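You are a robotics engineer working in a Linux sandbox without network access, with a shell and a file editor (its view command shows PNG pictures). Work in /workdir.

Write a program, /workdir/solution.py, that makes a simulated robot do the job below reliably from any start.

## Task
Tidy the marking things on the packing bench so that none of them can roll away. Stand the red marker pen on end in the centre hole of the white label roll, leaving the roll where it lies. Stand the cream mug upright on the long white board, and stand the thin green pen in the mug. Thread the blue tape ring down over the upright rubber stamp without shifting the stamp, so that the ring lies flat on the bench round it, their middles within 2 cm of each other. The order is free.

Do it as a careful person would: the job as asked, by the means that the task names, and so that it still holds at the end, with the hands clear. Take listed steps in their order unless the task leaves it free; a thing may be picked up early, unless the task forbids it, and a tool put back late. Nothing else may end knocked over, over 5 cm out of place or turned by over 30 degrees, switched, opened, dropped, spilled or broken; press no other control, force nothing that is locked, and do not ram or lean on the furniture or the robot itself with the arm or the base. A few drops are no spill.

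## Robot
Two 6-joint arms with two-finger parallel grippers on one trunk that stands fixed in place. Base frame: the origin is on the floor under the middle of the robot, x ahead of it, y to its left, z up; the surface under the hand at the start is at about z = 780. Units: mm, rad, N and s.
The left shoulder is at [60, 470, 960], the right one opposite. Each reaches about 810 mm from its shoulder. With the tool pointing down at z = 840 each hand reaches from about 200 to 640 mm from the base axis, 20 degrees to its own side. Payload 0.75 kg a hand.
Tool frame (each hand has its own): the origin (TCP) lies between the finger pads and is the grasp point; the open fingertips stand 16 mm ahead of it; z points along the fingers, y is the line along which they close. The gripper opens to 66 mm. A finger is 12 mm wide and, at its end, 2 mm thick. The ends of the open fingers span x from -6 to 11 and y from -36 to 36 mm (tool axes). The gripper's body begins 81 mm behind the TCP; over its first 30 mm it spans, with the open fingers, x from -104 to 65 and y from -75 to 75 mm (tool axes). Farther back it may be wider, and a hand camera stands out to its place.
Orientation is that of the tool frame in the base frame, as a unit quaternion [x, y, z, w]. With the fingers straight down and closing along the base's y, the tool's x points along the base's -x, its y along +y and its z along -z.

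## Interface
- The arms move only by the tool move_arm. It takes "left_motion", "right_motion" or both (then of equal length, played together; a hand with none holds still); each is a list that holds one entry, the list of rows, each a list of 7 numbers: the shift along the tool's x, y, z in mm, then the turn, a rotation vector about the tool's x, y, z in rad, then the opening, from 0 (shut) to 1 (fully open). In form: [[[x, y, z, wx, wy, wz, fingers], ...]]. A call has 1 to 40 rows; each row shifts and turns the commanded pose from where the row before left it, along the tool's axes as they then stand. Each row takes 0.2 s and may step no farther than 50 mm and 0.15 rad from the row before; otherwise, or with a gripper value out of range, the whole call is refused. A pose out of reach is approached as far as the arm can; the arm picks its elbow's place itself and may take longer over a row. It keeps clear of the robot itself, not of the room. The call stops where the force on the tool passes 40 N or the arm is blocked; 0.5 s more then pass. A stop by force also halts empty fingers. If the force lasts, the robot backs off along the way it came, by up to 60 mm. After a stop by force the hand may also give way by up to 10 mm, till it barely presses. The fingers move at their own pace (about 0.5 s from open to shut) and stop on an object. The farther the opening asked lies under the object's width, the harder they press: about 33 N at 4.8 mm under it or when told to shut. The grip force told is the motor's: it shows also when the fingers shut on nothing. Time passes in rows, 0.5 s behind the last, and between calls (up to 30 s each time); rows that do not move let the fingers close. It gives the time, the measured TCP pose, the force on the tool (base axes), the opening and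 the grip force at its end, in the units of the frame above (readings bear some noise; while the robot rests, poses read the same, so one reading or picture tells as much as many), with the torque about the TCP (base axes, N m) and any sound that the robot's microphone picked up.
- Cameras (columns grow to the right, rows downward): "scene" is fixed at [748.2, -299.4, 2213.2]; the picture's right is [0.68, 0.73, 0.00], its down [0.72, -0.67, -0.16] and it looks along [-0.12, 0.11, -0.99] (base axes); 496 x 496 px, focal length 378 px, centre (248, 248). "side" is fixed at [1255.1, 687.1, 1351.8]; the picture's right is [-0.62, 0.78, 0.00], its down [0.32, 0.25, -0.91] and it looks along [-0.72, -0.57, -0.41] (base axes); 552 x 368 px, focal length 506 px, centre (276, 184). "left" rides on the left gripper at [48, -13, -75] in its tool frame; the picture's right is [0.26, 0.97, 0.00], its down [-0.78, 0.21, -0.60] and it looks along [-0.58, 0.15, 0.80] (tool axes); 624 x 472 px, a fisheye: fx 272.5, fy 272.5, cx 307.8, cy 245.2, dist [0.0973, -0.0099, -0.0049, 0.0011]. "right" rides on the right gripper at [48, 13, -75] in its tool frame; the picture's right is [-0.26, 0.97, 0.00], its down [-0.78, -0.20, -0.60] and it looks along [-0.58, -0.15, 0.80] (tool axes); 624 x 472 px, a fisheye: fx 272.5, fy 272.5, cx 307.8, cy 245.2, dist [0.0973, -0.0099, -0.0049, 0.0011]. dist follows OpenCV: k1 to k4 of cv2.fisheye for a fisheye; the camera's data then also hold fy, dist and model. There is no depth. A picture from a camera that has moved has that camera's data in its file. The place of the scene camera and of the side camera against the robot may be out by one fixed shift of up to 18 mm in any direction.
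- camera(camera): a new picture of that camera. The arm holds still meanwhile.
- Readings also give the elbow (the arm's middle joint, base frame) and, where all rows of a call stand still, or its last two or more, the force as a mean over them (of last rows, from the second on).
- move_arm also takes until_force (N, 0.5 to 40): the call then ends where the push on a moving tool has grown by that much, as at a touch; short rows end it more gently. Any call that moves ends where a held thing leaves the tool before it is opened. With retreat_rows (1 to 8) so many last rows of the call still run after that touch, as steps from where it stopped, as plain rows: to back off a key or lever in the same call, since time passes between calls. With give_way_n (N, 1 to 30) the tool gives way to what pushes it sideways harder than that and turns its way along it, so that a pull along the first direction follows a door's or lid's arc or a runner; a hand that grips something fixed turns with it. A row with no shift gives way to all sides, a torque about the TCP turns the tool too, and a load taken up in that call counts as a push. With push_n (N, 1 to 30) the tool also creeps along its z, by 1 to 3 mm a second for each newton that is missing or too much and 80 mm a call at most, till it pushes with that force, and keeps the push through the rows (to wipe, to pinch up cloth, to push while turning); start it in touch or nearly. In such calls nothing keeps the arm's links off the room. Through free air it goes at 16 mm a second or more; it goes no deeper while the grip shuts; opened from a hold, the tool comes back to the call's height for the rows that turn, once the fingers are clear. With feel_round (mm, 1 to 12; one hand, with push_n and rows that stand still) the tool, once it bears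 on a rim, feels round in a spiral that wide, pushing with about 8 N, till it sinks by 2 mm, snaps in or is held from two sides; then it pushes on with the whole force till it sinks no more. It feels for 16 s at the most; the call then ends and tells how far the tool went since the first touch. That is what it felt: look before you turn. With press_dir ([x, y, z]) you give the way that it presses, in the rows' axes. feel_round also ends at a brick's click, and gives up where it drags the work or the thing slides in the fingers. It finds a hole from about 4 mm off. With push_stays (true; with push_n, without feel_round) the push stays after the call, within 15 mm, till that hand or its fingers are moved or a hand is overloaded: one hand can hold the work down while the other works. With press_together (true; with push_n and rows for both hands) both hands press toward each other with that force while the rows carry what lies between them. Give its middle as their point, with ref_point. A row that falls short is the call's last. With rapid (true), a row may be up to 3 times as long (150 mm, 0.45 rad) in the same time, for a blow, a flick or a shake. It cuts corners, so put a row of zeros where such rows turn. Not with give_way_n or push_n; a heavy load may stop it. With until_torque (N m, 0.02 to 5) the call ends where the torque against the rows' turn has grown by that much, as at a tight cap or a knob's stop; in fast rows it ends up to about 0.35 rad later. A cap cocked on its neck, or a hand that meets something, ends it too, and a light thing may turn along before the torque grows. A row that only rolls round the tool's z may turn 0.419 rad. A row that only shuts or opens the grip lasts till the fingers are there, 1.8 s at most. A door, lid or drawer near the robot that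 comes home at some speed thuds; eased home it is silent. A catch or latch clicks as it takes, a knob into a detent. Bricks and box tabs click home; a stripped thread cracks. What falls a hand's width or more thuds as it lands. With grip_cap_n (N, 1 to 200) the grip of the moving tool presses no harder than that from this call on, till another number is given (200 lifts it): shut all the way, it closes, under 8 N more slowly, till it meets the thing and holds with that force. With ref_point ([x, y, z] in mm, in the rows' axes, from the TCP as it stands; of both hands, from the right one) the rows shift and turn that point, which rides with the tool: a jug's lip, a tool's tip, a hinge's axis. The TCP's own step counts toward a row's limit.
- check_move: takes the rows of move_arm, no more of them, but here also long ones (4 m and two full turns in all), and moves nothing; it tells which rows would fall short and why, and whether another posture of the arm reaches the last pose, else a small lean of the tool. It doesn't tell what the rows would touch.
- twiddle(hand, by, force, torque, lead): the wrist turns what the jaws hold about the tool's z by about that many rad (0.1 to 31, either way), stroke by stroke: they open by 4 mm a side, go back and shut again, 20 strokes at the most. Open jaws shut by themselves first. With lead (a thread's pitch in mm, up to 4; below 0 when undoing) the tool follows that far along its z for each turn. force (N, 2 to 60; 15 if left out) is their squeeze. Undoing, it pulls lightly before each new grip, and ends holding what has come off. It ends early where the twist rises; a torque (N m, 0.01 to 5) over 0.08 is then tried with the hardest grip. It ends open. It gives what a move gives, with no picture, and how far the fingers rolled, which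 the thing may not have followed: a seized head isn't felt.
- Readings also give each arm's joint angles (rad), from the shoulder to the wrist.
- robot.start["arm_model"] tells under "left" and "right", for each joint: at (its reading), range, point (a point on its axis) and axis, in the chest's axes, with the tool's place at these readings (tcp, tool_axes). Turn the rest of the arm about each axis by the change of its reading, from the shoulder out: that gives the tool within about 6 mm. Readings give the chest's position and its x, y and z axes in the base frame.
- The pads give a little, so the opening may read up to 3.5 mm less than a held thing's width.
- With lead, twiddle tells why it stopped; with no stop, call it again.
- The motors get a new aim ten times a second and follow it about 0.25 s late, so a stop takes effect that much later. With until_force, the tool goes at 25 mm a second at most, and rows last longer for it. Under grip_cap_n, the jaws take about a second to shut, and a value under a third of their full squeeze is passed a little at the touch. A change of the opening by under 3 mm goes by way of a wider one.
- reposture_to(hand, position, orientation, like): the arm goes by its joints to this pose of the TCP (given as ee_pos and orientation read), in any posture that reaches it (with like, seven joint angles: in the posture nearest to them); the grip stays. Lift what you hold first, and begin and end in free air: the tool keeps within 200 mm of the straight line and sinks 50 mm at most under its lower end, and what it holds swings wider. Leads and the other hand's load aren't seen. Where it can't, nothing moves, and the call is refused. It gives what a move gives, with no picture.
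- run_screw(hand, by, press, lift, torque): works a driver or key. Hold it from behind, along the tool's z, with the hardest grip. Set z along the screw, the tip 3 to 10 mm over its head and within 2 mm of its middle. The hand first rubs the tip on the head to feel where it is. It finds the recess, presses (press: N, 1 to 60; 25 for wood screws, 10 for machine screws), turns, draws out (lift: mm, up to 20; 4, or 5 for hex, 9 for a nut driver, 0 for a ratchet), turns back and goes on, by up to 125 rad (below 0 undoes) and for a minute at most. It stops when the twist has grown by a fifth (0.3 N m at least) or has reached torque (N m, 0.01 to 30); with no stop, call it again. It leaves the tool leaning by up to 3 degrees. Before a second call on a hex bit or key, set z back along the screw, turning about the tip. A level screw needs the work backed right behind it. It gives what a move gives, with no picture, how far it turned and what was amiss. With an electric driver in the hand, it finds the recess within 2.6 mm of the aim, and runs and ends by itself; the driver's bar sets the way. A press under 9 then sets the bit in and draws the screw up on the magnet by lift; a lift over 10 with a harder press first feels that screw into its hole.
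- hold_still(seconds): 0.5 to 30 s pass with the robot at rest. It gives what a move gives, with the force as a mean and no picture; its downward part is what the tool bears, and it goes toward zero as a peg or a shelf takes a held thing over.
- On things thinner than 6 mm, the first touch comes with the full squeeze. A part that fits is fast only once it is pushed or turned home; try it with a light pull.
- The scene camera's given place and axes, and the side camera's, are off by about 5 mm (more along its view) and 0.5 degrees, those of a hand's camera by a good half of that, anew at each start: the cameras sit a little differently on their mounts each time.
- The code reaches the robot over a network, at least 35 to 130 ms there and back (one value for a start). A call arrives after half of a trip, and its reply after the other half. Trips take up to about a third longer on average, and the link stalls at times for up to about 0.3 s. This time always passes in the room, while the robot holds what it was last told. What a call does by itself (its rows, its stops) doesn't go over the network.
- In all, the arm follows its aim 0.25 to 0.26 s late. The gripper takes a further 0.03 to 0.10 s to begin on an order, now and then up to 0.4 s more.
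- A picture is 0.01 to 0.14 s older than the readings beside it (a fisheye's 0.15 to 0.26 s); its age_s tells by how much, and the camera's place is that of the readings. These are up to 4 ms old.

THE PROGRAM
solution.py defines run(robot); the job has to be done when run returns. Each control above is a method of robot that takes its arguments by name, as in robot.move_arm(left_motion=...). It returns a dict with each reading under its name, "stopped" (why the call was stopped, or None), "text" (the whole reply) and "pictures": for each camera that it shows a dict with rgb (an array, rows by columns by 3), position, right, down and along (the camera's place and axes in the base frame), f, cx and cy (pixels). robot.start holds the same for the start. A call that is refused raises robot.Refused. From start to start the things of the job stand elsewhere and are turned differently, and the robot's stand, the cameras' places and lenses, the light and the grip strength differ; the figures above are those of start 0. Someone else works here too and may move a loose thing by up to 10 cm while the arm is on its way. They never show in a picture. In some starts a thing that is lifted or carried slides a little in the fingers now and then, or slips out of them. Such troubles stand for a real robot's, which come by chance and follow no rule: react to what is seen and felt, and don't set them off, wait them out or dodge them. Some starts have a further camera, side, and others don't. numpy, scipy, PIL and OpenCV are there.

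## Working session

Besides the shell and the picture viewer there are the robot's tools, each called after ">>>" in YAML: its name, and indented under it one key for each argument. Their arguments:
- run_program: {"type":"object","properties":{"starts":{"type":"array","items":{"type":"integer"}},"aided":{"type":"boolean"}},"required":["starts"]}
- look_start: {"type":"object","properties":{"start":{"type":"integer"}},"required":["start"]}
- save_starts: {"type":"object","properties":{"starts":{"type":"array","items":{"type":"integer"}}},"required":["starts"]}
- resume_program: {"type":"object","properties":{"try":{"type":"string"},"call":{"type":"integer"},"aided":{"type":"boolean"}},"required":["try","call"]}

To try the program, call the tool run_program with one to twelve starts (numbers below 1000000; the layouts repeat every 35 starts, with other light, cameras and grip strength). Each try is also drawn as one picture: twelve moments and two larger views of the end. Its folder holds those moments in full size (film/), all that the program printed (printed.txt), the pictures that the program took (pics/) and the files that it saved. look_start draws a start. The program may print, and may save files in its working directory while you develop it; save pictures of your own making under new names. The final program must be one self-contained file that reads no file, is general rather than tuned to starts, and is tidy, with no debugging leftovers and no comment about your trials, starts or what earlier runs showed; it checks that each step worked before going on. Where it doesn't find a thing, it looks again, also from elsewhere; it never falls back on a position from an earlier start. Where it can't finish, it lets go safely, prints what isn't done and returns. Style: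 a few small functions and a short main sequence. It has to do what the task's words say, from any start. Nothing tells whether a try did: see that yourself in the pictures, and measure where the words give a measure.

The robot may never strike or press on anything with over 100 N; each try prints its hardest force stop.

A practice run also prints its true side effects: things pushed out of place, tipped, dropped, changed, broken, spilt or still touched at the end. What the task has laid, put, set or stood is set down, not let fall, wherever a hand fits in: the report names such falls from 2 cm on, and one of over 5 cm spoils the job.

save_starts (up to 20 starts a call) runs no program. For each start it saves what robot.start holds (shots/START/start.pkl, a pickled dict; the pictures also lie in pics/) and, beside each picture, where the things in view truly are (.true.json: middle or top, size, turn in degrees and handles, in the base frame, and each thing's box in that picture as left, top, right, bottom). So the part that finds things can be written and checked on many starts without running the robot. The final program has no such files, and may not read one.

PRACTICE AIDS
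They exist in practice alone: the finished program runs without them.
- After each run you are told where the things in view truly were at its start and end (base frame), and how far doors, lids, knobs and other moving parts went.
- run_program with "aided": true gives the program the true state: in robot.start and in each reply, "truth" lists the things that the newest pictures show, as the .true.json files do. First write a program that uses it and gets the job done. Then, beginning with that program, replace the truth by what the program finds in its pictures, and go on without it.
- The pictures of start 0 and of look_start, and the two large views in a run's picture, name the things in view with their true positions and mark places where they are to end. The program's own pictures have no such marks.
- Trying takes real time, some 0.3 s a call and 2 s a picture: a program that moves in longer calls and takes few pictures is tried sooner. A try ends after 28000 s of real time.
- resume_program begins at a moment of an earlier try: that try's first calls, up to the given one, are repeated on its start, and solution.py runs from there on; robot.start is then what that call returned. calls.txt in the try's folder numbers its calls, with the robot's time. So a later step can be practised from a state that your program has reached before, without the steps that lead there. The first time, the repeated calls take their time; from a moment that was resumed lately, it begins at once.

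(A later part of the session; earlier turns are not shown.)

```bash
cd /workdir; cat src/a_geom.py src/b_shapes.py src/c_view.py
```

```text
"""Tidy the packing bench: mug on the board, pen in the mug, tape round the stamp, marker in the roll.

The things are found by fitting their outlines to the pictures. One Kalman filter holds their poses
together with the errors of the arms and cameras, so that every look also calibrates the robot.
Poses are 4 x 4 matrices; lengths are in mm and angles in rad.
"""
import copy
from collections import namedtuple
from contextlib import suppress

import cv2
import numpy as np
from numpy.linalg import inv, norm
from scipy.ndimage import maximum_filter1d, uniform_filter1d
from scipy.spatial.transform import Rotation

BENCH_Z = 780.0
X, Y, Z = np.eye(3)


class Trouble(Exception):
    """A step did not work out."""


# ---------------------------------------------------------------- geometry

def unit(v):
    return v / (norm(v, axis=-1, keepdims=True) + 1e-12)


def dot(a, b):
    return np.sum(a * b, axis=-1)


def ramp(value, zero, one):
    return np.clip((value - zero) / (one - zero), 0, 1)


def frame(position=(0, 0, 0), axes=np.eye(3)):
    """A pose, or a stack of poses, from positions and rotation matrices."""
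    position = np.asarray(position, float)
    pose = np.zeros(np.broadcast_shapes(position.shape[:-1], axes.shape[:-2]) + (4, 4))
    pose[..., :3, :3], pose[..., :3, 3], pose[..., 3, 3] = axes, position, 1
    return pose


def turn(axis, angle):
    vectors = np.asarray(angle, float)[..., None] * axis
    return frame(axes=Rotation.from_rotvec(vectors.reshape(-1, 3)).as_matrix().reshape(vectors.shape + (3,)))


def twist(step):
    return frame(step[..., :3], Rotation.from_rotvec(step[..., 3:6]).as_matrix())


def step_between(a, b):
    """The shift and rotation vector that lead from pose a to pose b, in the axes of a."""
    change = inv(a) @ b
    return np.r_[change[:3, 3], Rotation.from_matrix(change[:3, :3]).as_rotvec()]


def apart(a, b):
    """How far two poses are apart, counting a turn by the way that it makes at 50 mm."""
    return norm(step_between(a, b) * [1, 1, 1, 50, 50, 50])


def apply(pose, points):
    return np.atleast_2d(points) @ np.swapaxes(pose[..., :3, :3], -1, -2) + pose[..., None, :3, 3]


def raised(pose, height):
    return frame(np.multiply.outer(height, Z)) @ pose


def around(count):
    return np.arange(count) * 2 * np.pi / count


def circle(radius, z, count):
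    return np.c_[radius * np.cos(around(count)), radius * np.sin(around(count)), np.full(count, z)]


def grid(*values):
    return np.stack(np.meshgrid(*values, indexing="ij"), -1).reshape(-1, len(values)).astype(float)


# ---------------------------------------------------------------- the arm's build

UPPER_ARM, FOREARM, WRIST_TO_TCP, ELBOW_OFFSET = 305.85, 300.0, 199.8, 0.1958
# The joints' working ranges, which leave out a straight elbow and a straight wrist.
JOINT_LOW = np.array([-1.6, -1.2, 0.5, -3.0, 0.17, -3.0])
JOINT_HIGH = np.array([1.6, 1.2, 2.8, 3.0, 2.15, 3.0])
FULL_REACH = (UPPER_ARM + FOREARM) * np.cos((JOINT_LOW[2] - ELBOW_OFFSET) / 2)
FULL_OPENING = 66.0
FINGERS_DOWN = turn(Y, np.pi)
# Cross-sections of a finger from tip to root: z, then the span in x and in y (counted from its pad).
FINGER = np.array([[15, -1.5, 7.5, 0, 2.5], [-43, -23, 22.5, 4, 23], [-53, -27, 29, 6, 27],
                   [-61, -24, 20, 7, 27], [-81, -24, 20, 7, 27]], float)


def forward(shoulder, q):
    """The tool's pose at the joint angles q, and how far each joint lifts the TCP per rad."""
    base, upper, fore, roll, pitch, spin = turn(np.array([Z, Y, Y, Z, Y, Z]), q + [0, ELBOW_OFFSET, q[1], 0, 0, 0])
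    elbow = shoulder + (base @ upper)[:3, 2] * UPPER_ARM
    wrist = frame(elbow) @ base @ fore @ frame(Z * FOREARM) @ roll
    tool = wrist @ pitch @ spin @ frame(Z * WRIST_TO_TCP)
    axes = [Z, base[:3, 1], base[:3, 1], wrist[:3, 2], wrist[:3, 1], tool[:3, 2]]
    pivots = [shoulder, shoulder, elbow] + 3 * [wrist[:3, 3]]
    return tool, np.cross(axes, tool[:3, 3] - pivots)[:, 2]


def inverse(shoulder, pose):
    """The joint angles, elbow up, for a pose or a stack of poses; out of reach the arm is stretched towards it."""
    wrist = pose[..., :3, 3] - pose[..., :3, 2] * WRIST_TO_TCP - shoulder
    span = np.clip(norm(wrist, axis=-1), 50, FULL_REACH)
    swing, slope = np.arctan2(wrist[..., 1], wrist[..., 0]), np.arccos(unit(wrist)[..., 2])
    upper = slope - np.arccos((UPPER_ARM ** 2 + span ** 2 - FOREARM ** 2) / (2 * UPPER_ARM * span)) - ELBOW_OFFSET
    fore = slope + np.arccos((FOREARM ** 2 + span ** 2 - UPPER_ARM ** 2) / (2 * FOREARM * span))
    rest = turn(Y, -np.nan_to_num(fore)) @ turn(Z, -swing) @ pose
    return np.stack([swing, upper, fore - upper, np.arctan2(rest[..., 1, 2], rest[..., 0, 2]),
                     np.arccos(np.clip(rest[..., 2, 2], -1, 1)), np.arctan2(rest[..., 2, 1], -rest[..., 2, 0])], -1)


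def finger_corners(sections, width, side):
    return np.array([[(x, side * (y + width / 2), z) for x in (x0, x1) for y in (y0, y1)]
                     for z, x0, x1, y0, y1 in sections])


# ---------------------------------------------------------------- the things' shapes

# Colour weights that give a higher value inside an edge than outside it, and whether that holds only against the bench.
LIGHT, RED, BLUE, GREY = np.array([[1, -0.2, 0, 1], [0.8, -0.8, 0, 1], [0, -1, 1, 1], [1.0, -0.5, -0.8, 1]])
OLIVE, BROWN, DARK = np.array([[0.9, 0.6, -1.5, 1], [0.8, 0, -0.8, 0], [-0.5, -0.5, 0, 0]])
FINGER_LINES = [((-2.5, 0.1, 11.5), (-12, 2.7, -14), (-1, -1, 0)), ((7.6, 3.5, 12), (13.5, 12.5, -14), (1, 1, 0)),
                ((0, 0, 14.4), (6, 0, 14.6), (0, -1, 0))]


def edge(points, tangents, outward, colour):
    """Rows of edge points: position, tangent, outward direction and colour weights."""
    return np.hstack([*np.broadcast_arrays(points, tangents, outward), np.tile(colour, (len(points), 1))])


def ring(radius, z, colour, count=48):
    spokes = circle(1, 0, count)
    return edge(circle(radius, z, count), np.cross(Z, spokes), spokes, colour)


def rim(eye, radius, z, up, colour, count=48, rounding=0.0):
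    """The part of a cylinder's upper (up = 1) or lower (up = -1) edge that lies on its outline."""
    rows = ring(radius, z, colour, count)
    on_outline = (dot(rows[:, 6:9], eye - rows[:, :3]) > 0) != (up * (eye[2] - z) > 0)
    rows[:, 8] = up
    normals = unit(np.cross(rows[:, 3:6], eye - rows[:, :3]))
    rows[:, :3] += rounding * (normals * np.sign(dot(normals, rows[:, 6:9]))[:, None] - rows[:, 6:9])
    return rows[on_outline]


def band(eye, radius, z, up, colour):
    """The visible part of a change of colour round a rod."""
    rows = ring(radius, z, colour, 20)
    facing = dot(rows[:, 6:9], unit(eye - rows[:, :3])) > 0.3
    rows[:, 6:9] = up * Z
    return rows[facing]


def flanks(eye, line, radius, colour):
    """Both sides of a round bar that follows a line of points."""
    tangents = unit(np.gradient(line, axis=0))
    to_eye = eye - line - tangents * dot(eye - line, tangents)[:, None]
    lean = np.minimum(radius / (norm(to_eye, axis=1, keepdims=True) + 1e-9), 1)
    sides = [unit(to_eye) * lean + side * np.cross(tangents, unit(to_eye)) * np.sqrt(1 - lean ** 2) for side in (1, -1)]
    return np.vstack([edge(line + radius * out, tangents, out, colour)[lean[:, 0] < 0.8] for out in sides])


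def shaft(eye, radius, low, high, colour):
    return flanks(eye, np.linspace(low * Z, high * Z, 2 + int(high - low) // 5), radius, colour)


def dome(eye, radius, z, colour):
    """The outline of the upper part of a ball."""
    towards, lean = unit(eye - z * Z), radius / norm(eye - z * Z)
    across = unit(np.cross(towards, Z + 1e-3 * X))
    spokes = circle(1, 0, 32) @ [across, np.cross(towards, across), towards]
    normals = spokes * np.sqrt(max(1 - lean ** 2, 0)) + towards * lean
    return edge(z * Z + radius * normals, np.cross(towards, spokes), normals, colour)[normals[:, 2] > -0.3]


def block(eye, half_x, half_y, low, high, colour):
    """The level edges of a box that lie on its outline."""
    rows = []
    for out, depth, length in ((X, half_x, half_y), (-X, half_x, half_y), (Y, half_y, half_x), (-Y, half_y, half_x)):
        tangent, (z, up) = np.cross(Z, out), (low, -Z) if out @ eye > depth else (high, Z)
        line = np.linspace(-0.85, 0.85, int(2 * length ** 0.5))[:, None] * length * tangent
        rows.append(edge(out * depth + z * Z + line, tangent, out + up, colour))
    return np.vstack(rows)


def drum(eye, radius, low, high, colour):
    return np.vstack([rim(eye, radius, low, -1, colour), rim(eye, radius, high, 1, colour),
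                      shaft(eye, radius, low + 4, high - 4, colour)])


def finger_edges(width):
    """The straight edges that outline both fingers near their tips."""
    rows = []
    for start, end, out in FINGER_LINES:
        for side in ([1, 1, 1], [1, -1, 1]):
            line = (np.linspace(start, end, 10) + Y * width / 2) * side
            rows.append(edge(line, unit(line[1] - line[0]), np.multiply(out, side), DARK))
    return np.vstack(rows)


def tube(inner, outer, low, high):
    """A solid round the z axis, as the function that gives the signed distance of points from it."""
    def distance(p):
        radius = np.hypot(p[..., 0], p[..., 1])
        across = np.maximum(radius - outer, inner - radius) if inner else radius - outer
        return beyond(across, np.maximum(low - p[..., 2], p[..., 2] - high))
    return distance


def box(low, high):
    return lambda p: beyond(*(np.maximum(low[i] - p[..., i], p[..., i] - high[i]) for i in range(3)))


def handle(p):
    """The signed distance of points from the mug's handle."""
    from_loop = 31 * (np.hypot((p[..., 0] - 39) / 33, (p[..., 2] - 54) / 29) - 1)
    return beyond(np.hypot(from_loop, p[..., 1]) - 5.5, 39 - p[..., 0])


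def beyond(*gaps):
    return np.sqrt(sum(np.maximum(gap, 0) ** 2 for gap in gaps)) + np.minimum(np.maximum.reduce(gaps), 0)


def halo(radius, low, high):
    """Points just outside the outline of a standing cylinder that is seen from its +x side."""
    points = circle(radius, high, 12)
    points[points[:, 0] > 1, 2] = low
    return points


# outline: eye position -> edge rows. solids: for clearance and for what hides what.
# colours: (colour, points on the thing) for the search. border: points that show the bench, with x towards the eye.
# rest: how it lies on the bench. turns: in how many headings it is sought. symmetry: its order about z.
# berth: at this distance from the first of its coloured points there is mostly bench.
Shape = namedtuple("Shape", "outline solids colours border rest turns symmetry berth")
HANDLE = np.array([[39 + 33 * np.cos(a), 0, 54 + 29 * np.sin(a)] for a in np.linspace(-1.2, 1.2, 13)])
SHAPES = {
    "tape": Shape(
        lambda eye: [drum(eye, 56, 0, 25, BLUE), ring(41.1, 25, BROWN), ring(37.8, 25, DARK, 24)],
        [tube(38, 56, 0, 25)], [("blue", circle(49, 25, 16))], halo(66, 0, 25), frame(), 24, 72, 45),
    "roll": Shape(
        lambda eye: [drum(eye, 43.1, 0, 42.3, LIGHT), ring(14.4, 42.3, BROWN, 24), ring(12.2, 42.3, DARK, 24)],
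        [tube(12.4, 43, 0, 42)], [("pale", circle(31, 42, 12)), ("shade", [[0, 0, 42]])],
        halo(53, 0, 42), frame(), 1, 72, 75),
    "stamp": Shape(
        lambda eye: [dome(eye, 16, 61.3, LIGHT), block(eye, 30.9, 15.2, 4.3, 16, LIGHT)],
        [box((-31, -16, 0), (31, 16, 18)), tube(0, 10, 18, 48), lambda p: norm(p - 61.3 * Z, axis=-1) - 16],
        [("wood", [[0, 0, 62], [0, 0, 35]]), ("wood", grid([-23, 0, 23], [-7, 7], [15]))],
        np.r_[halo(42, 0, 62), grid([0], [-36, 36], [62])], frame(), 12, 2, 55),
    "marker": Shape(
        lambda eye: [shaft(eye, 8.6, -55, 17, LIGHT), shaft(eye, 8.9, 26, 60, RED), shaft(eye, 8.5, -66, -60, RED),
                     rim(eye, 8.2, -67.5, -1, RED, 20), rim(eye, 6, 67.5, 1, RED, 10),
                     band(eye, 8.6, -58.7, 1, RED), band(eye, 8.6, 19.7, -1, DARK)],
        [tube(0, 9, -67.5, 67.5)],
        [("red", grid([0], [0], [45, 32, 58])), ("pale", grid([0], [0], [-48, -35, -20, -5, 10]))],
        np.r_[grid([0], [-17, 17], [-55, -25, 5, 35, 60]), grid([0], [0], [-82, 82])],
        frame(8.8 * Z) @ turn(Y, np.pi / 2), 72, 1, 30),
    "mug": Shape(
        lambda eye: [rim(eye, 39, 0, -1, LIGHT, rounding=4), shaft(eye, 39, 8, 90, LIGHT), rim(eye, 39, 95, 1, LIGHT, rounding=1.8),
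                     ring(35, 94, DARK, 24 * (eye[2] > 180)), flanks(eye, HANDLE, 5.5, LIGHT)],
        [tube(35, 39, 0, 95), tube(0, 39, 0, 7), handle],
        [("cream", np.r_[circle(36, 94, 12), HANDLE[3:12]]), ("thing", np.r_[circle(22, 94, 4), circle(28, 10, 8)])],
        halo(50, 0, 95), frame(), 6, 1, 100),
    "board": Shape(
        lambda eye: [block(eye, 70.8, 185.3, 0, 15.5, LIGHT)],
        [box((-71, -186, 0), (71, 186, 16))], [("pale", grid([0, -55, 55], [0, -170, -85, 85, 170], [16]))],
        np.r_[grid([-92, 92], np.linspace(-170, 170, 7), [8]), grid([-50, 0, 50], [-208, 208], [8])], frame(), 48, 2, 170),
    "pen": Shape(
        lambda eye: [shaft(eye, 4.9, -57, 17, OLIVE), shaft(eye, 1.8, -68, -64, GREY), rim(eye, 1.6, -70.3, -1, GREY, 8),
                     band(eye, 4.8, 20, -1, DARK), shaft(eye, 4.6, 23, 48, GREY), shaft(eye, 3.0, 57, 58, GREY)],
        [tube(0, 5.5, -71, 71)],
        [("black", grid([0], [0], [38, 27, 49])), ("olive", grid([0], [0], [-55, -44, -33, -22, -2, 7, 16]))],
        np.r_[grid([0], [-14, 14], [-55, -30, -5, 20, 45]), grid([0], [0], [-84, 84])],
        frame(5 * Z) @ turn(Y, np.pi / 2), 72, 1, 18),
}


def distance_to(name, pose, points):
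    local = apply(inv(pose), points)
    return np.minimum.reduce([solid(local) for solid in SHAPES[name].solids])


def hull(name):
    """Points that span a thing."""
    return np.vstack(SHAPES[name].outline(np.array([-300, 0, -300])) + SHAPES[name].outline(np.array([300, 0, 300])))[:, :3]


# ---------------------------------------------------------------- seeing

Fit = namedtuple("Fit", "pose information pull quality good surprise")
SCATTER = np.random.default_rng(0).normal(0, 1.4, (2500, 6))


def sample(image, pixels):
    """The image's values at pixel positions in an array of any shape; zero outside the image."""
    flat = pixels.reshape(-1, 2).astype(np.float32)
    rows = np.resize(flat, (len(flat) // 1024 + 1, 1024, 2))
    values = cv2.remap(image, rows, None, cv2.INTER_LINEAR).reshape((-1,) + image.shape[2:])
    return values[:len(flat)].reshape(pixels.shape[:-1] + image.shape[2:])


def camera_pose(picture):
    axes = np.transpose([picture["right"], picture["down"], picture["along"]])
    return frame(picture["position"], Rotation.from_matrix(axes).as_matrix())


def colour_maps(rgb):
    """How well each pixel fits each colour, judged against the green of the bench around it."""
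    r, g, b = np.moveaxis(cv2.GaussianBlur(rgb, (0, 0), 0.5), 2, 0)
    top = np.maximum.reduce([r, g, b]) + 20
    teal = ((g + b) / 2 - r) / top
    green = ((teal > 0.15) & (b < g + 5) & (b > 0.55 * g)).astype(np.float32) + 1e-4
    usual_teal, usual_g, usual_b = (cv2.blur(v * green, (41, 41)) / cv2.blur(green, (41, 41)) for v in (teal, g, b))
    light = np.average(g, weights=green)
    blue, red = ramp((b - g) / top, 0.06, 0.18), ramp((r - g) / top, 0.25, 0.4)
    bench = ramp(teal / np.maximum(usual_teal, 0.15), 0.4, 0.75) * (1 - blue)
    warm = ramp((r - g) / top, 0.05, 0.11) * ramp((r - b) / top, 0.18, 0.28)
    plain = (1 - bench) * (1 - blue) * (1 - red)
    dull = ramp(teal / np.maximum(usual_teal, 0.15), 0.85, 0.55) * ramp(b / (usual_b + 1), 1.2, 0.95) * (1 - warm)
    maps = dict(bench=bench, thing=plain, blue=blue, red=red, wood=warm * (1 - red),
                pale=plain * (1 - warm) * ramp(r / light, 0.65, 0.9), cream=plain * ramp(r / light, 0.5, 0.8),
                shade=(1 - bench) * ramp(b / light, 0.9, 0.65), olive=dull * ramp((g - r) / top, 0.03, 0.15),
                black=dull * ramp(g / (usual_g + 1), 0.9, 0.55))
    return {name: value.astype(np.float32) for name, value in maps.items()}


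class View:
    """One picture, with the camera's pose as it was read and the part that the fingers leave free."""

    def __init__(self, camera, picture):
        self.camera, self.picture = camera, picture
        self.rgb = picture["rgb"].astype(np.float32)
        self.colours = colour_maps(self.rgb)
        self.read_pose = camera_pose(picture)
        self.free = np.ones(self.rgb.shape[:2], np.float32)

    def project(self, points):
        """The pixels of points given in the camera's frame."""
        picture, radius = self.picture, np.hypot(points[..., 0], points[..., 1]) + 1e-9
        angle = np.minimum(np.arctan2(radius, points[..., 2]), 1.5)
        if picture.get("model") == "fisheye":
            spread = angle * np.polyval([*picture["dist"][::-1], 1], angle ** 2)
        else:
            spread = np.tan(angle)
        focal = [picture["f"], picture.get("fy", picture["f"])]
        return points[..., :2] * (spread / radius)[..., None] * focal + [picture["cx"] - 0.5, picture["cy"] - 0.5]

    def hide_fingers(self, tool, width):
        """Mask the fingers, given the tool's pose in the camera's frame, and the fisheye's dark corners."""
        rows, columns = np.indices(self.free.shape)
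        lens_edge = self.project(np.array([np.tan(1.08), 0, 1]))[0] - self.picture["cx"]
        self.free[np.hypot(columns - self.picture["cx"], rows - self.picture["cy"]) > lens_edge] = 0
        sections = np.vstack([np.linspace(a, b, 5) for a, b in zip(FINGER, FINGER[1:])])
        for side in (1, -1):
            pixels = self.project(apply(tool, finger_corners(sections, width, side))).astype(np.int32)
            for pair in zip(pixels, pixels[1:]):
                cv2.fillConvexPoly(self.free, cv2.convexHull(np.vstack(pair)), 0)
        self.free = cv2.erode(self.free, np.ones((9, 9)))

    def agreement(self, colour, points, hidden=0.6):
        pixels = self.project(points)
        free = sample(self.free, pixels)
        return np.mean(free * sample(self.colours[colour], pixels) + (1 - free) * hidden, axis=-1)

    def likeness(self, name, poses):
        """How well the colours fit the thing at each of these poses in the camera's frame, from 0 to 1."""
        shape, eyes = SHAPES[name], inv(poses)[..., :3, 3]
        facing = poses if name == "board" else poses @ turn(Z, np.arctan2(eyes[..., 1], eyes[..., 0]))
        inside = [self.agreement(colour, apply(poses, points)) for colour, points in shape.colours]
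        border = self.agreement("bench", apply(facing, shape.border))
        return np.prod(0.1 + 0.9 * np.array(inside), axis=0) * border ** (4 if name == "pen" else 1.5)

    def merit(self, name, fit):
        return fit.quality * self.likeness(name, fit.pose)

    def search(self, name, camera):
        """The few poses on the bench at which the colours fit the thing best."""
        shape, to_camera = SHAPES[name], inv(camera)
        colour, points = shape.colours[0]
        key, pitch = apply(shape.rest, points)[0], 3 + shape.berth ** 2 / 2000
        spots = grid(np.arange(170, 1000, pitch), np.arange(-700, 750, pitch), [BENCH_Z + key[2]])
        spots = spots[(unit(camera[:3, 3] - spots)[:, 2] > 0.3) & (norm(spots[:, :2], axis=1) < 1000)]
        spots = spots[self.agreement(colour, apply(to_camera, spots)[:, None], hidden=0) > 0.5]
        spots = spots[self.agreement("bench", apply(to_camera, spots[:, None] + circle(shape.berth, -key[2] / 2, 12))) > 0.35]
        if not len(spots):
            return []
        poses = np.array([frame(spots) @ heading @ frame(-key) for heading in turn(Z, around(shape.turns))])
        poses = np.vstack([row[self.agreement(colour, apply(to_camera @ row @ shape.rest, points)) > 0.55] for row in poses])
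        scores = np.r_[self.likeness(name, to_camera @ poses @ shape.rest)] if len(poses) else np.zeros(1)
        found = []
        while len(found) < 12 and scores.max() > 0.02:
            best = poses[scores.argmax()]
            scores[norm(poses[..., :3, 3] - best[:3, 3], axis=-1) < 15 + shape.berth / 4] = 0
            nearby = np.vstack(frame(grid(*2 * [pitch * np.arange(-2, 3) / 2], [0]))[:, None] @ best @ turn(Z, around(72)) @ shape.rest)
            rows = np.vstack(shape.outline((inv(best @ shape.rest) @ camera)[:3, 3]))
            fits = self.likeness(name, to_camera @ nearby) * (0.1 + self.clarity(to_camera @ nearby, rows)) ** 2
            found.append((fits.max(), nearby[fits.argmax()]))
        return [pose for score, pose in sorted(found, key=lambda entry: -entry[0])[:3] if score > 0.02]

    def contrast(self, inner, outer, rows, on_bench):
        """The strength of the rows' edges between pairs of pixels; against other grounds than the bench any change counts."""
        change = sample(self.rgb, inner) - sample(self.rgb, outer)
        strength = np.where(on_bench | (rows[..., 12] == 0), dot(change, rows[..., 9:12]), 0.7 * norm(change, axis=-1))
        return strength * (sample(self.free, inner) * sample(self.free, outer) > 0.99)

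    def clarity(self, poses, rows):
        """How much of an outline shows roughly at each of these poses."""
        margin = rows[:, 6:9] * (2 + 0.003 * norm(poses[0, :3, 3]))
        inner, outer = (self.project(apply(poses, rows[:, :3] + side * margin)) for side in (-1, 1))
        return ramp(self.contrast(inner, outer, rows, sample(self.colours["bench"], outer) > 0.5), 5, 40).mean(axis=1)

    def match(self, pose, rows, reach):
        """Seek each edge point along its normal.

        Gives the offsets in pixels, their slopes by a twist and by the bloom of bright things into dark ones,
        which points were found, and which should have been.
        """
        points = rows[:, :3]
        pixels = self.project(apply(pose, points))
        slopes = np.stack([self.project(apply(pose, points + 0.01 * axis)) - pixels for axis in (X, Y, Z)], -1) * 100
        normals = unit(dot(slopes, rows[:, None, 3:6]))[:, ::-1] * [1, -1]
        normals *= np.sign(dot(normals, dot(slopes, rows[:, None, 6:9])))[:, None]
        steps = np.arange(-reach - 1.5, reach + 1.6, 0.5)
        line = pixels[:, None] + normals[:, None] * steps[:, None]
        on_bench = sample(self.colours["bench"], line[:, -1]) > 0.5
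        drops = self.contrast(line[:, :-4], line[:, 4:], rows[:, None], on_bench[:, None])
        before, here, after = drops[:, :-2], drops[:, 1:-1], drops[:, 2:]
        peaks = np.where((here >= before) & (here > after), here, 0)
        best = np.arange(len(rows)), np.argmax(peaks * np.exp(-0.5 * (steps[3:-3] / reach) ** 2), axis=1)
        fine = (after - before)[best] / (2 * np.abs(2 * here - before - after)[best] + 1e-6)
        pull, bloom = np.einsum("ij,ijk->ik", normals, slopes), np.round(rows[:, 9:12].sum(axis=1))
        plain = on_bench | (rows[:, 12] == 0)
        return (steps[3:-3][best[1]] + 0.5 * np.clip(fine, -1, 1), np.c_[pull, np.cross(points, pull), bloom * plain],
                peaks[best] > 12, plain)

    def fit(self, outline, expected, covariance, start):
        """Fit an outline to the picture's edges, drawn towards the expected pose by its covariance."""
        pose, prior, bloom = start, inv(covariance), 0.0
        scale = self.picture["f"] / norm(pose[:3, 3])
        for reach in np.maximum(min(9 * scale, 16) * np.array([1, 1, 0.7, 0.45, 0.3, 0, 0]), 2.5):
            rows, share = outline(pose)
            if share < 0.2:
                return Fit(pose, None, None, 0.0, False, np.inf)
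            offsets, slopes, found, plain = self.match(pose, rows, reach)
            misses = offsets - bloom * slopes[:, 6]
            weights = found * min(scale, 1) * (5 / reach) ** 2 / (1 + (3 * misses / reach) ** 2) ** 2
            information = slopes.T @ (weights[:, None] * slopes) + np.diag([0] * 6 + [8.0])
            pull = slopes.T @ (weights * offsets) + np.r_[prior @ step_between(pose, expected), 0]
            step = np.linalg.solve(information + np.pad(prior, (0, 1)), pull)
            pose, bloom = pose @ twist(step), step[6]
        information = information[:6, :6] - np.outer(information[6, :6], information[6, :6]) / information[6, 6]
        hits = found & (np.abs(offsets - slopes @ step) < 0.9 + 0.25 * norm(slopes[:, :3], axis=1))
        change = step_between(expected, pose)
        quality = np.average(hits, weights=1.0 + (hits | plain))
        return Fit(pose, information, prior @ change, quality, quality > 0.72 - 0.15 * share, np.sqrt(change @ prior @ change))

    def best_fit(self, outline, expected, covariance):
        """Fit from the expected pose and, unless that is convincing, from the most promising poses round it."""
        fits = [self.fit(outline, expected, covariance, expected)]
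        if fits[0].information is not None and fits[0].quality < 0.92:
            starts = expected @ twist(SCATTER @ np.linalg.cholesky(covariance).T)
            promise = self.clarity(starts, outline(expected)[0])
            fits += [self.fit(outline, expected, covariance, start) for start in starts[np.argsort(-promise)[:3]]]
        return max(fits, key=lambda fit: fit.quality - 0.015 * fit.surprise)
```

```bash
cd /workdir; cat src/d_map.py src/e_arm.py
```

```text
# ---------------------------------------------------------------- knowing where everything is

# Expected errors of an arm: camera mount, joint zeros, sag, joint play, shoulder place, and a rest that drifts as it moves.
MOUNT, ZEROS, SAG, PLAY, STAND, DRIFT = (slice(*span) for span in ((0, 6), (6, 12), (12, 18), (18, 24), (24, 27), (27, 33)))
ARM_ERRORS = np.r_[[2.5] * 3, [0.005] * 3, 0.02, 0.015, 0.02, 0.05, 0.04, 0.04, [3e-5] * 6,
                   0.003, 0.001, 0.002, 0.006, 0.003, 0.006, [1.5] * 3, [0.9] * 3, [0.005] * 3]
SCENE_ERRORS = np.r_[12, 12, 15, [0.01] * 3]
ANYWHERE = (30, 30, 0.3, 0.003, 0.003, 0.15)
IN_HAND = (2, 2, 2, 0.04, 0.04, 0.04)
SLID_DOWN = (3, 3, 13, 0.05, 0.05, 0.05)
SLID = (7, 7, 7, 0.15, 0.15, 0.15)
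AT_GOAL = (7, 7, 2, 0.05, 0.05, 0.15)
SURPRISE = 5.5


class Map:
    """A Kalman filter over the things' poses and the errors of the arms and the cameras."""

    def __init__(self, arms):
        errors = {"scene": SCENE_ERRORS, **{hand: ARM_ERRORS for hand in arms}, **{name: np.ones(6) for name in SHAPES}}
        ends = np.cumsum([len(block) for block in errors.values()])
        self.index = {name: np.arange(end - len(errors[name]), end) for name, end in zip(errors, ends)}
        self.state = np.zeros(ends[-1])
        self.covariance = np.diag(np.concatenate(list(errors.values())) ** 2)
        self.arms, self.anchors, self.holder, self.merits = arms, {}, {}, {}
        self.last_pose = {hand: arm.pose for hand, arm in arms.items()}

    def correction(self, hand, q, state=None):
        """The true tool pose in the frame of the tool as it is read at the joint angles q."""
        arm, errors = self.arms[hand], (self.state if state is None else state)[self.index[hand]]
        read, lifts = forward(arm.shoulder, q)
        true, _ = forward(arm.shoulder + errors[STAND], q + errors[ZEROS] + errors[SAG] * lifts + errors[PLAY] * arm.play)
        return inv(read) @ true @ twist(errors[DRIFT])

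    def tool(self, hand, state=None):
        return self.arms[hand].pose @ self.correction(hand, self.arms[hand].q, state)

    def camera(self, view, state=None):
        mount = twist((self.state if state is None else state)[self.index[view.camera][MOUNT]])
        if view.camera not in self.arms:
            return view.read_pose @ mount
        return self.tool(view.camera, state) @ self.arms[view.camera].mount @ mount

    def pose(self, name, state=None):
        pose = self.anchors[name] @ twist((self.state if state is None else state)[self.index[name]])
        return self.tool(self.holder[name], state) @ pose if name in self.holder else pose

    def resting(self, *but):
        """The poses of the known things that no hand holds."""
        return {name: self.pose(name) for name in self.anchors if name not in self.holder and name not in but}

    def loosen(self, index, keep, covariance):
        """Keep only a share of what is known of some states."""
        self.state[index] *= keep
        self.covariance[index] *= keep
        self.covariance[:, index] *= keep
        self.covariance[np.ix_(index, index)] += (1 - keep ** 2) * covariance

    def drift(self, hand):
        """Forget the arm's unexplained errors by as much as it has moved since its last picture."""
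        way = norm(step_between(self.last_pose[hand], self.arms[hand].pose) * [1, 1, 1, 200, 200, 200])
        self.loosen(self.index[hand][DRIFT], np.exp(-way / 400), np.diag(ARM_ERRORS[DRIFT] ** 2))
        self.last_pose[hand] = self.arms[hand].pose

    def assume(self, name, pose, errors, hand=None):
        """Start afresh with a thing at this pose, with errors along and about the base's axes; in a hand it turns about the TCP."""
        self.holder.pop(name, None)
        self.anchors[name], axes = pose, np.kron(np.eye(2), pose[:3, :3])
        if hand:
            self.anchors[name], self.holder[name] = inv(self.tool(hand)) @ pose, hand
            axes[3:, :3] = np.cross(inv(self.anchors[name])[:3, 3], pose[:3, :3])
        self.loosen(self.index[name], 0, axes.T @ np.diag(np.square(errors)) @ axes)

    def drop(self, name):
        """Take a thing that has slipped out to lie somewhere on the bench below."""
        pose = self.pose(name) @ inv(SHAPES[name].rest)
        below = frame([*pose[:2, 3], BENCH_Z]) @ turn(Z, np.arctan2(pose[1, 0], pose[0, 0]))
        self.assume(name, below @ SHAPES[name].rest, ANYWHERE)

    def forget(self, name):
        self.anchors.pop(name, None)
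        self.holder.pop(name, None)

    def expect(self, view, name, state):
        """A thing's pose in the camera's frame (with no name, the tool's), its slopes by the state, and its covariance."""
        def seen(state):
            return inv(self.camera(view, state)) @ (self.pose(name, state) if name else self.tool(view.camera, state))
        pose, slopes = seen(state), np.zeros((6, len(state)))
        for i in np.r_[self.index[view.camera], self.index.get(name, slice(0))]:
            slopes[:, i] = step_between(pose, seen(state + 1e-7 * (np.arange(len(state)) == i))) * 1e7
        model_error = np.r_[[0.2 + 0.0015 * norm(pose[:3, 3])] * 3, [0.008] * 3]
        return pose, slopes, slopes @ self.covariance @ slopes.T + np.diag(model_error ** 2)

    def update(self, view, name, fit):
        state = self.state
        for _ in range(2):
            pose, slopes, covariance = self.expect(view, name, state)
            gain = self.covariance @ slopes.T @ inv(np.eye(6) + fit.information @ covariance)
            miss = step_between(fit.pose, pose) + slopes @ (self.state - state)
            state = self.state + gain @ (fit.pull - fit.information @ miss)
        self.covariance -= gain @ fit.information @ slopes @ self.covariance
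        self.state, self.covariance = state, (self.covariance + self.covariance.T) / 2

    def outline(self, view, name):
        """A function that gives, for a pose, the thing's edge rows that nothing hides, and their share of all."""
        things = {other: inv(self.camera(view)) @ self.pose(other) for other in self.anchors if other != "board"}

        def visible_edges(pose):
            rows = np.vstack(SHAPES[name].outline(inv(pose)[:3, 3]))
            points = apply(pose, rows[:, :3])
            visible = sample(view.free, view.project(points)) > 0.99
            for other, place in {**things, name: pose}.items():
                near = visible & (norm(np.cross(unit(points), place[:3, 3]), axis=1) < 120)
                depths = np.clip(norm(place[:3, 3]) + np.arange(-105, 80, 3), 0, norm(points[near], axis=1)[:, None] - 3)
                gaps = distance_to(other, place, unit(points[near])[:, None] * depths[..., None]).min(axis=1)
                visible[near] = gaps > (-1 if other == name else 1)
            return rows[visible], visible.mean()
        return visible_edges

    def fit(self, view, name):
        expected, _, covariance = self.expect(view, name, self.state)
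        return view.best_fit(self.outline(view, name), expected, covariance)

    def track(self, view, name, rival=None):
        """Confirm a thing near where it is expected, unless a rival fit is clearly better, and learn from it."""
        fit = self.fit(view, name)
        beaten = rival and rival.quality > fit.quality and view.merit(name, rival) > 1.1 * view.merit(name, fit)
        confirmed = fit.good and fit.surprise < SURPRISE and not beaten
        if confirmed:
            self.update(view, name, fit)
        return confirmed

    def find(self, view, name):
        """Seek a thing anywhere on the bench; start afresh with it if it shows elsewhere about as clearly as before."""
        finds = []
        for pose in view.search(name, self.camera(view)):
            trial = copy.copy(self)
            trial.state, trial.covariance, trial.anchors = self.state.copy(), self.covariance.copy(), dict(self.anchors)
            trial.assume(name, pose, ANYWHERE)
            fit = trial.fit(view, name)
            room = clearance(apply(self.camera(view) @ fit.pose, hull(name)), self.resting(name), FURNITURE[1:])
            if fit.good and view.merit(name, fit) > 0.18 and room > -3:
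                finds.append((fit, trial))
        fit, trial = max(finds, key=lambda find: view.merit(name, find[0]), default=(None, None))
        if name in self.anchors and self.track(view, name, fit):
            return True
        if not fit or name in self.anchors and view.merit(name, fit) < 0.8 * self.merits[name]:
            return False
        self.state, self.covariance, self.anchors = trial.state, trial.covariance, trial.anchors
        self.merits[name] = view.merit(name, fit)
        self.update(view, name, fit)
        return True

    def observe(self, view, name, sought):
        """Whether a thing shows in the picture; a held one may have slid in the fingers since the last."""
        if name not in self.holder:
            return self.find(view, name) if sought else name in self.anchors and self.track(view, name)
        if view.camera != self.holder[name]:
            return False

        def quality(errors):
            self.assume(name, self.pose(name), errors, view.camera)
            return self.fit(view, name).quality - 0.008 * norm(errors)
        if quality(IN_HAND) < 0.85:
            quality(max((IN_HAND, SLID_DOWN, SLID), key=quality))
        return self.track(view, name)

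    def calibrate_mount(self, view, width):
        """Learn from the fingers' outline where the hand's camera really sits."""
        expected, _, covariance = self.expect(view, None, self.state)
        fit = view.fit(lambda pose: (finger_edges(width), 1.0), expected, covariance, expected)
        if fit.good:
            self.update(view, None, fit)


# ---------------------------------------------------------------- moving an arm

# Friction keeps a joint this far behind its command, and farther by the second value per mm of its lever.
FRICTION, LEVER_FRICTION = np.array([[1.5, 7.5, 3, 1, 1.5, 1], [0, 0.025, 0.012, 0, 0, 0]]) * 1e-3
ROW_SHIFT, ROW_TURN, MOST_ROWS = 45.0, 0.14, 40
# With the elbow bent less than this, friction alone can read as a force that stops a move.
STRETCHED = 1.0


def arched(shoulder, path):
    """The path of joint angles, raised so that a stretched arm draws in by first lifting, then lowering, shoulder and elbow.

    Their friction then cancels in the force reading; turning against each other, they would trip the force stop.
    """
    path, far = path.copy(), np.flatnonzero(maximum_filter1d(path[:, 2] < STRETCHED, 3))
    if len(far) > 2 and path[far[-1], 1] < path[far[0], 1] and path[far[-1], 2] > path[far[0], 2]:
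        knots = far[0], (far[0] + far[-1]) // 2, far[-1]
        corners = np.transpose([path[far[0]], path[far].min(axis=0) - [0, 0.005, 0.015, 0, 0, 0], path[far[-1]]])
        for i in range(far[0] + 1, far[-1]):
            tool = forward(shoulder, path[i])[0]
            path[i, 1:3] = np.minimum(path[i], [np.interp(i, knots, joint) for joint in corners])[1:3]
            wrist = forward(shoulder, path[i])[0] @ frame(-WRIST_TO_TCP * Z)
            path[i] = inverse(shoulder, frame(wrist[:3, 3], tool[:3, :3]) @ frame(WRIST_TO_TCP * Z))
    return np.unwrap(path, axis=0)


class Arm:
    """One arm: its readings, and moves along joint paths with the joints' friction made up for."""

    def __init__(self, robot, hand):
        model, chest = robot.start["arm_model"][hand], np.array(robot.start["chest position"])
        tool = frame(chest + model["tcp"], Rotation.from_matrix(np.transpose(model["tool_axes"])).as_matrix())
        self.robot, self.hand, self.shoulder = robot, hand, chest + model["point"][1]
        self.mount = inv(tool) @ camera_pose(robot.start["pictures"][hand])
        self.pose, self.width, self.opening = tool, robot.start[hand + "_grip_width"], FULL_OPENING
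        self.q = self.command = inverse(self.shoulder, tool)
        self.play, self.push, self.offset = np.zeros((3, 6))

    def note(self, pose):
        """Take in a new reading of the tool's pose."""
        q = inverse(self.shoulder, pose)
        self.pose, self.q, self.play = pose, q, np.clip(self.play + (q - self.q) / 0.01, -1, 1)

    def rows(self, commands):
        poses = [forward(self.shoulder, q)[0] for q in commands]
        return np.array([step_between(a, b) for a, b in zip(poses, poses[1:])])

    def send(self, rows):
        """Play rows of steps at the present opening; returns why they were stopped, if they were."""
        rows = np.c_[rows, np.full(len(rows), self.opening / FULL_OPENING)].tolist()
        for first in range(0, len(rows), MOST_ROWS):
            reply = self.robot.move_arm(**{self.hand + "_motion": [rows[first:first + MOST_ROWS]]})
            self.note(frame(reply[self.hand + "_ee_pos"], Rotation.from_quat(reply[self.hand + "_orientation"]).as_matrix()))
            self.width = reply[self.hand + "_grip_width"]
            if reply["stopped"] or "out of reach" in reply["text"]:
                self.command, self.offset, self.push = self.q, np.zeros(6), np.zeros(6)
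                return reply["stopped"] or "came to the end of its reach"
        return None

    def lead(self, q, change):
        """How far the command has to be ahead of joints that are changing in this way."""
        self.push = np.clip(self.push + change / 0.002, -1, 1)
        return self.push * (FRICTION + LEVER_FRICTION * np.abs(forward(self.shoulder, q)[1]))

    def drive(self, path, pace):
        """Pass through these joint angles, easing in and out; returns why the arm was stopped, if it was."""
        path = np.clip(arched(self.shoulder, np.vstack([self.q, path]))[1:], JOINT_LOW, JOINT_HIGH)
        commands = [self.command]
        for before, q in zip([self.q, *path], path):
            lead = self.lead(q, q - before)
            commands += [before + lead + self.offset, q + lead + self.offset]
        sizes = norm(self.rows(commands).reshape(-1, 2, 3), axis=2) / [ROW_SHIFT, ROW_TURN]
        way = np.r_[0, np.cumsum(sizes.max(axis=1))] / pace
        count = int(way[-1]) + 3
        speeds = np.minimum(np.minimum(np.arange(count), np.arange(count)[::-1]) * 0.45 + 0.3, 1)
        marks = np.r_[0, np.cumsum(speeds) / speeds.sum(), 1] * way[-1]
        self.command = commands[-1]
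        stopped = self.send(self.rows(np.transpose([np.interp(marks, way, joint) for joint in np.transpose(commands)])))
        if not stopped:
            self.offset = np.clip(self.command - lead - self.q, -0.06, 0.06)
        return stopped

    def follow(self, path, pace):
        """Drive along a path to its end, going on after stops that the stretched arm's friction explains."""
        for _ in range(6):
            stopped = self.drive(path, pace)
            if not stopped:
                return
            if "force" not in stopped or self.q[2] > STRETCHED:
                break
            path = path[norm(np.subtract(path, self.q), axis=1).argmin():]
        raise Trouble(f"the {self.hand} arm {stopped}")

    def grip(self, opening):
        self.opening = opening
        if self.send(np.zeros((2, 6))):
            self.send(np.zeros((2, 6)))
```

```bash
cd /workdir; cat src/f_plan.py src/g_cell.py
```

```text
# ---------------------------------------------------------------- choosing grips and ways

# tools: the tool's possible poses in the thing's frame. Then the openings to approach, to hold and to let go,
# and the least and the most width that is read while the thing is held.
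# sway: the cost of rolling the forearm with it, which tilts it on the way.
Grips = namedtuple("Grips", "tools costs approach hold release widths sway", defaults=[0])
# poses: the thing's possible poses in the target's frame. stages: heights above them at which to look and correct.
# leeway: how nearly the place has to be met. slack: the tilt from which the thing rights itself as it is let go.
# glide: how far it goes outwards for each mm down, which spares a stretched arm from drawing in under load.
Goal = namedtuple("Goal", "target poses costs stages leeway slack glide", defaults=[0, 0])
Plan = namedtuple("Plan", "cost hand grip spot")
FURNITURE = [box((-300, -2000, 0), (2000, 2000, BENCH_Z)), box((-300, -600, 0), (178, 600, 833)),
             box((-300, -45, 0), (100, 45, 2000))]
BODY = np.r_[grid(np.linspace(-104, 65, 9), np.linspace(-75, 75, 7), [-81, -111]), grid([-45, 45], [-45, 45], [-160, -220])]
# The point in the tool's frame that its camera sees best.
SIGHT = np.array([6, 0, 192])
TIPS = np.radians([0, 5, 10, 15])


def finger_points(width):
    heights = np.arange(15, -81, -8)
    sections = np.transpose([np.interp(heights, FINGER[::-1, 0], column) for column in FINGER[::-1].T])
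    corners = np.vstack([finger_corners(sections, width, side) for side in (1, -1)])
    return np.linspace(corners[:, :2], corners[:, 2:], 4).reshape(-1, 3)


def clearance(points, things, furniture=FURNITURE):
    """The least distance of each set of points from the things and the furniture."""
    gaps = [solid(points) for solid in furniture] + [distance_to(name, pose, points) for name, pose in things.items()]
    return np.min(gaps, axis=(0, -1))


def crowding(tools, width, things):
    """The cost of the hand's nearness to anything at these tool poses; the fingers may touch the bench."""
    fingers = clearance(apply(tools, finger_points(width)), things, FURNITURE[1:])
    body = clearance(apply(tools, BODY), things)
    return 3 * ramp(fingers, 15, 0) ** 2 + 3 * ramp(body, 30, 0) ** 2 + np.where((fingers < 2) | (body < 6), np.inf, 0)


def strain(arm, tools, heights):
    """The cost of the joints' nearness to their limits at these tool poses and at some heights above them."""
    q = np.array([inverse(arm.shoulder, raised(tools, height)) for height in (0, *heights)])
    room = np.minimum(q - JOINT_LOW, JOINT_HIGH - q).min(axis=0) / [1, 0.25, 0.9, 1, 1, 1]
    unfit = (room.min(axis=-1) < 0.12) | (np.ptp(q, axis=0).max(axis=-1) > 1.2)
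    return ramp(room, 0.7, 0) ** 2 @ [1, 1, 4, 1, 1, 1] + np.where(unfit, np.inf, 0)


def leaning(side, degrees):
    """Tool axes that close along y; with a positive lean the camera is on the upper side."""
    return turn(Z, side * np.pi) @ FINGERS_DOWN @ turn(Y, np.radians(degrees))


def rim_grips():
    """Grips on the mug's wall, away from its handle; leaning fingers hold the curved wall only by their very ends."""
    bearing, side, lean = grid(np.arange(60, 301, 20), [0, 1], np.arange(0, -61, -5)).T
    heights = np.interp(-lean, [0, 30, 60], [87, 89, 98])
    tools = turn(Z, np.radians(bearing - 90)) @ raised(frame(36 * Y), heights) @ leaning(side, lean)
    costs = (lean / 45) ** 2 + 17 * ramp(-lean, 30, 60) ** 2 + ((bearing - 180) / 240) ** 2
    return Grips(tools, costs, 36, 0, 28, (2.5, 11), 2)


def inside_grips():
    """Grips that spread the fingers inside the tape ring."""
    heading, lean = grid(around(8), np.arange(-20, 21, 5)).T
    tools = turn(Z, heading) @ frame(25 * Z) @ leaning(0, lean) @ frame([-3, 0, 4])
    return Grips(tools, (lean / 15) ** 2, 30, FULL_OPENING, 46, (40, 63.5))


def rod_grips(radius, depth, spots):
    """Grips across a lying rod, with the fingertips this deep below its axis; each spot along it has its cost."""
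    spot, side, lean = grid(list(spots), [0, 1], np.arange(-35, 36, 5)).T
    tips = frame(np.c_[spot, 0 * spot, 4.5 * np.abs(np.sin(np.radians(lean))) - depth])
    tools = turn(Y, -np.pi / 2) @ tips @ leaning(side, lean) @ frame([-3, 0, -15])
    costs = ((np.abs(lean) - 30) / 25) ** 2 + 0.5 * (lean < 0) + [spots[place] for place in spot]
    return Grips(tools, costs, 2 * radius + 24, 0, 2 * radius + 22, (2 * radius - 6, 2 * radius + 4))


def on_board():
    x, y, heading = grid([-30, -20, -10, 0, 10, 20, 30], np.linspace(-136, 136, 17), around(24)).T
    margin = np.minimum(71 - np.abs(x), 186 - np.abs(y))
    return Goal("board", frame(np.c_[x, y, 0 * x + 16]) @ turn(Z, heading), 3 * ramp(margin, 75, 40) ** 3, (37,), 8, 0.3, 0.6)


def in_mug():
    heading, slant, end = grid(around(36), np.radians(np.arange(-20, 21, 5)), [0, np.pi]).T
    poses = frame(50 * Z) @ turn(Z, heading) @ turn(Y, slant) @ frame(np.outer(71 - 43 / np.cos(slant), Z)) @ turn(Y, end)
    return Goal("mug", poses, (slant / 0.44) ** 2, (120, 105, 45), 5)


def centred(target, height, stages):
    return Goal(target, frame(height * Z) @ turn(Z, around(72)), np.zeros(72), stages, 1)


def on_bench(name, things):
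    """Free places to lay a thing down, best where both arms reach."""
    x, y, heading = grid(np.arange(240, 441, 25), np.arange(-360, 361, 30), around(12)).T
    poses = frame(np.c_[x, y, 0 * x + BENCH_Z]) @ turn(Z, heading) @ SHAPES[name].rest
    room = clearance(apply(poses, hull(name)[::3]), things, FURNITURE[1:])
    costs = np.abs(y) / 50 + x / 200 + 3 * ramp(room, 50, 15) ** 2
    return Goal(None, poses[room > 15], costs[room > 15], (40, 25), 4)


def tipped(grip, angle):
    """The pose of a mug that is tipped on the edge of its base towards the hand, which then need not reach so far."""
    away = unit(np.cross(grip[:3, 1], Z))
    return frame(-35 * away) @ turn(np.cross(away, Z), angle) @ frame(35 * away)


def choose(arm, pose, grips, goal, things):
    """The best pair of a grip on the thing at this pose and a spot for it; with no pose it is held already."""
    tools, costs, target = grips.tools, grips.costs, things.get(goal.target, frame())
    if pose is not None:
        costs = costs + strain(arm, pose @ tools, (50, 100))
        fit = np.isfinite(costs)
        tools, costs = tools[fit], costs[fit] + crowding(pose @ tools[fit], grips.approach, things)
    best = Plan(np.inf, arm.hand, None, None)
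    options = [(cost + 12 * tip, grip, tip) for cost, grip in zip(costs, tools) for tip in TIPS[TIPS <= goal.slack]]
    for cost, grip, tip in sorted(options, key=lambda option: option[0]):
        if cost + goal.costs.min() >= best.cost:
            break
        places = target @ goal.poses @ (tipped(grip, tip) @ grip)
        ways = inverse(arm.shoulder, places) - (arm.q if pose is None else inverse(arm.shoulder, pose @ grip))
        totals = cost + goal.costs + 0.15 * norm(ways, axis=1) + grips.sway * ways[:, 3] ** 2
        open_spots = np.flatnonzero(totals < best.cost)
        totals[open_spots] += strain(arm, places[open_spots], [goal.stages[0] - 15])
        for j in np.argsort(totals)[:80]:
            if totals[j] >= best.cost:
                break
            total = totals[j] + crowding(places[j], grips.release, things)
            if total < best.cost:
                best = Plan(total, arm.hand, grip, goal.poses[j] @ tipped(grip, tip))
    return best


def viewpoint(arm, point, best_lean, load, things):
    """The best tool pose from which the hand's camera sees a point, near the present posture, and its cost."""
    heading, lean = grid(around(24), np.arange(-60, 41, 10)).T
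    tools = frame(point) @ turn(Z, heading) @ leaning(0, lean) @ frame(-SIGHT)
    costs = strain(arm, tools, ()) + 0.3 * norm(inverse(arm.shoulder, tools) - arm.q, axis=1)
    costs += 9 * ramp(clearance(apply(tools, load), things), 40, 10) + (0 if best_lean is None else ((lean - best_lean) / 25) ** 2)
    return costs.min(), tools[costs.argmin()]


# ---------------------------------------------------------------- the robot at its bench

PARKING = {"left": (270, 560, 1040), "right": (270, -560, 1040)}
LOOKOUTS = [(330, 0), (330, 230), (330, 460), (520, 350), (560, 120), (520, -150), (330, -230), (400, -450)]
FROM_ABOVE, FROM_ASIDE = 10, -20


class Cell:
    """The robot, with what it knows of the bench. One arm works at a time, while the other is parked."""

    def __init__(self, robot):
        self.robot, self.arms = robot, {hand: Arm(robot, hand) for hand in PARKING}
        self.map, self.hand, self.view, self.gripped = Map(self.arms), "left", None, None
        for camera in ("scene", *self.arms):
            self.study(View(camera, robot.start["pictures"][camera]), SHAPES)

    @property
    def arm(self):
        return self.arms[self.hand]

    @property
    def tool(self):
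        return self.map.tool(self.hand)

    def study(self, view, sought):
        """Learn from a picture, searching it for the sought things; returns the names of all that were seen."""
        self.view = view
        if view.camera in self.arms:
            arm = self.arms[view.camera]
            arm.note(view.read_pose @ inv(arm.mount))
            self.map.drift(view.camera)
            self.map.calibrate_mount(view, arm.width)
            view.hide_fingers(inv(self.map.camera(view)) @ self.map.tool(view.camera), arm.width)
        return {name for name in SHAPES if self.map.observe(view, name, name in sought)}

    def look(self, *sought, camera=None):
        camera = camera or self.hand
        return self.study(View(camera, self.robot.camera(camera=camera)["pictures"][camera]), sought)

    def joints(self, tool):
        """The joint readings at which the tool truly has this pose."""
        q = inverse(self.arm.shoulder, tool)
        for _ in range(3):
            q = inverse(self.arm.shoulder, tool @ inv(self.map.correction(self.hand, q)))
        return q

    def in_hand(self, name, slack=0):
        """The held thing's pose in the tool's frame; a turn in the fingers by less than the slack is left out."""
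        pose = inv(self.tool) @ self.map.pose(name)
        if slack and norm(step_between(self.gripped, pose)[3:]) < slack:
            pose[:3, :3] = self.gripped[:3, :3]
        return pose

    def load(self):
        """Points that span the hand and what it holds, in the tool's frame."""
        held = [apply(self.in_hand(name), hull(name)) for name in self.map.holder]
        return np.vstack([BODY[::2], finger_points(FULL_OPENING)[::5], *held])

    def move(self, tool, pace=0.5):
        """Move the tool in a straight line."""
        line = self.tool @ twist(np.outer(np.linspace(1 / 6, 1, 6), step_between(self.tool, tool)))
        self.arm.follow([self.joints(pose) for pose in line], pace)

    def rise(self, height):
        """Move the tool straight up; from a touch it comes short at first."""
        goal = raised(self.tool, height)
        for _ in range(2):
            if goal[2, 3] - self.tool[2, 3] > 10:
                self.move(goal, 0.4)

    def settle(self, tool, within):
        """Correct the tool's place, in free air, until it is this near the pose."""
        for _ in range(3):
            if norm((self.tool - tool)[:3, 3] * [1, 1, 0.3]) > within or apart(self.tool, tool) > 4 * within:
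                self.move(tool)

    def travel(self, tool):
        """Go to a pose by the joints, rising as far as the hand and its load need to clear what is on the way."""
        arm, heights = self.arm, np.arange(0, 160, 10)
        path = np.linspace(arm.q, self.joints(tool), 24)
        tools = np.array([forward(arm.shoulder, q)[0] @ self.map.correction(self.hand, q) for q in path])
        gaps = clearance(apply(raised(tools, heights[:, None]), self.load()), self.map.resting())
        lifts = np.max((gaps < np.clip(gaps[0, [0, -1]].min() - 3, 10, 25)) * (heights[:, None] + 10), axis=0)
        lifts = maximum_filter1d(np.minimum(np.maximum.accumulate(lifts), np.maximum.accumulate(lifts[::-1])[::-1]), 7)
        lifts = uniform_filter1d(lifts.astype(float), 5)
        lifted = [inverse(arm.shoulder, raised(forward(arm.shoulder, q)[0], lift)) for q, lift in zip(path, lifts)]
        arm.follow(np.unwrap([*lifted[1:], path[-1]], axis=0), 0.7 if self.map.holder else 1.0)

    def park(self, hand):
        self.hand = hand
        if norm(self.arm.pose[:3, 3] - PARKING[hand]) > 60:
            self.travel(frame(PARKING[hand]) @ FINGERS_DOWN)

    def use(self, hand):
        self.park("left" if hand == "right" else "right")
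        self.hand = hand

    def look_at(self, point, lean, *sought):
        """Look at a point from close by, with the hand that holds something or else with the one that does it best."""
        views = {hand: viewpoint(self.arms[hand], point, lean, self.load(), self.map.resting())
                 for hand in self.map.holder.values() or self.arms}
        hand = min(views, key=lambda hand: views[hand][0] + 1.5 * (hand != self.hand))
        if np.isinf(views[hand][0]):
            return self.look(*sought, camera="scene")
        self.use(hand)
        self.travel(views[hand][1])
        return self.look(*sought)

    def inspect(self, name, lean, *sought):
        points = apply(self.map.pose(name), hull(name))
        return self.look_at(np.r_[self.map.pose(name)[:2, 3], points[:, 2].max() - 10], lean, *sought)

    def locate(self, name):
        """Make sure that a thing's place is known, looking from more and more places."""
        if name in self.map.anchors or name in self.look(name) | self.look(name, camera="scene"):
            return
        for x, y in LOOKOUTS:
            if name in self.look_at((x, y, BENCH_Z + 90), 0, name) | self.look(name, camera="scene"):
                return
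        raise Trouble(f"the {name} is nowhere to be seen")
```

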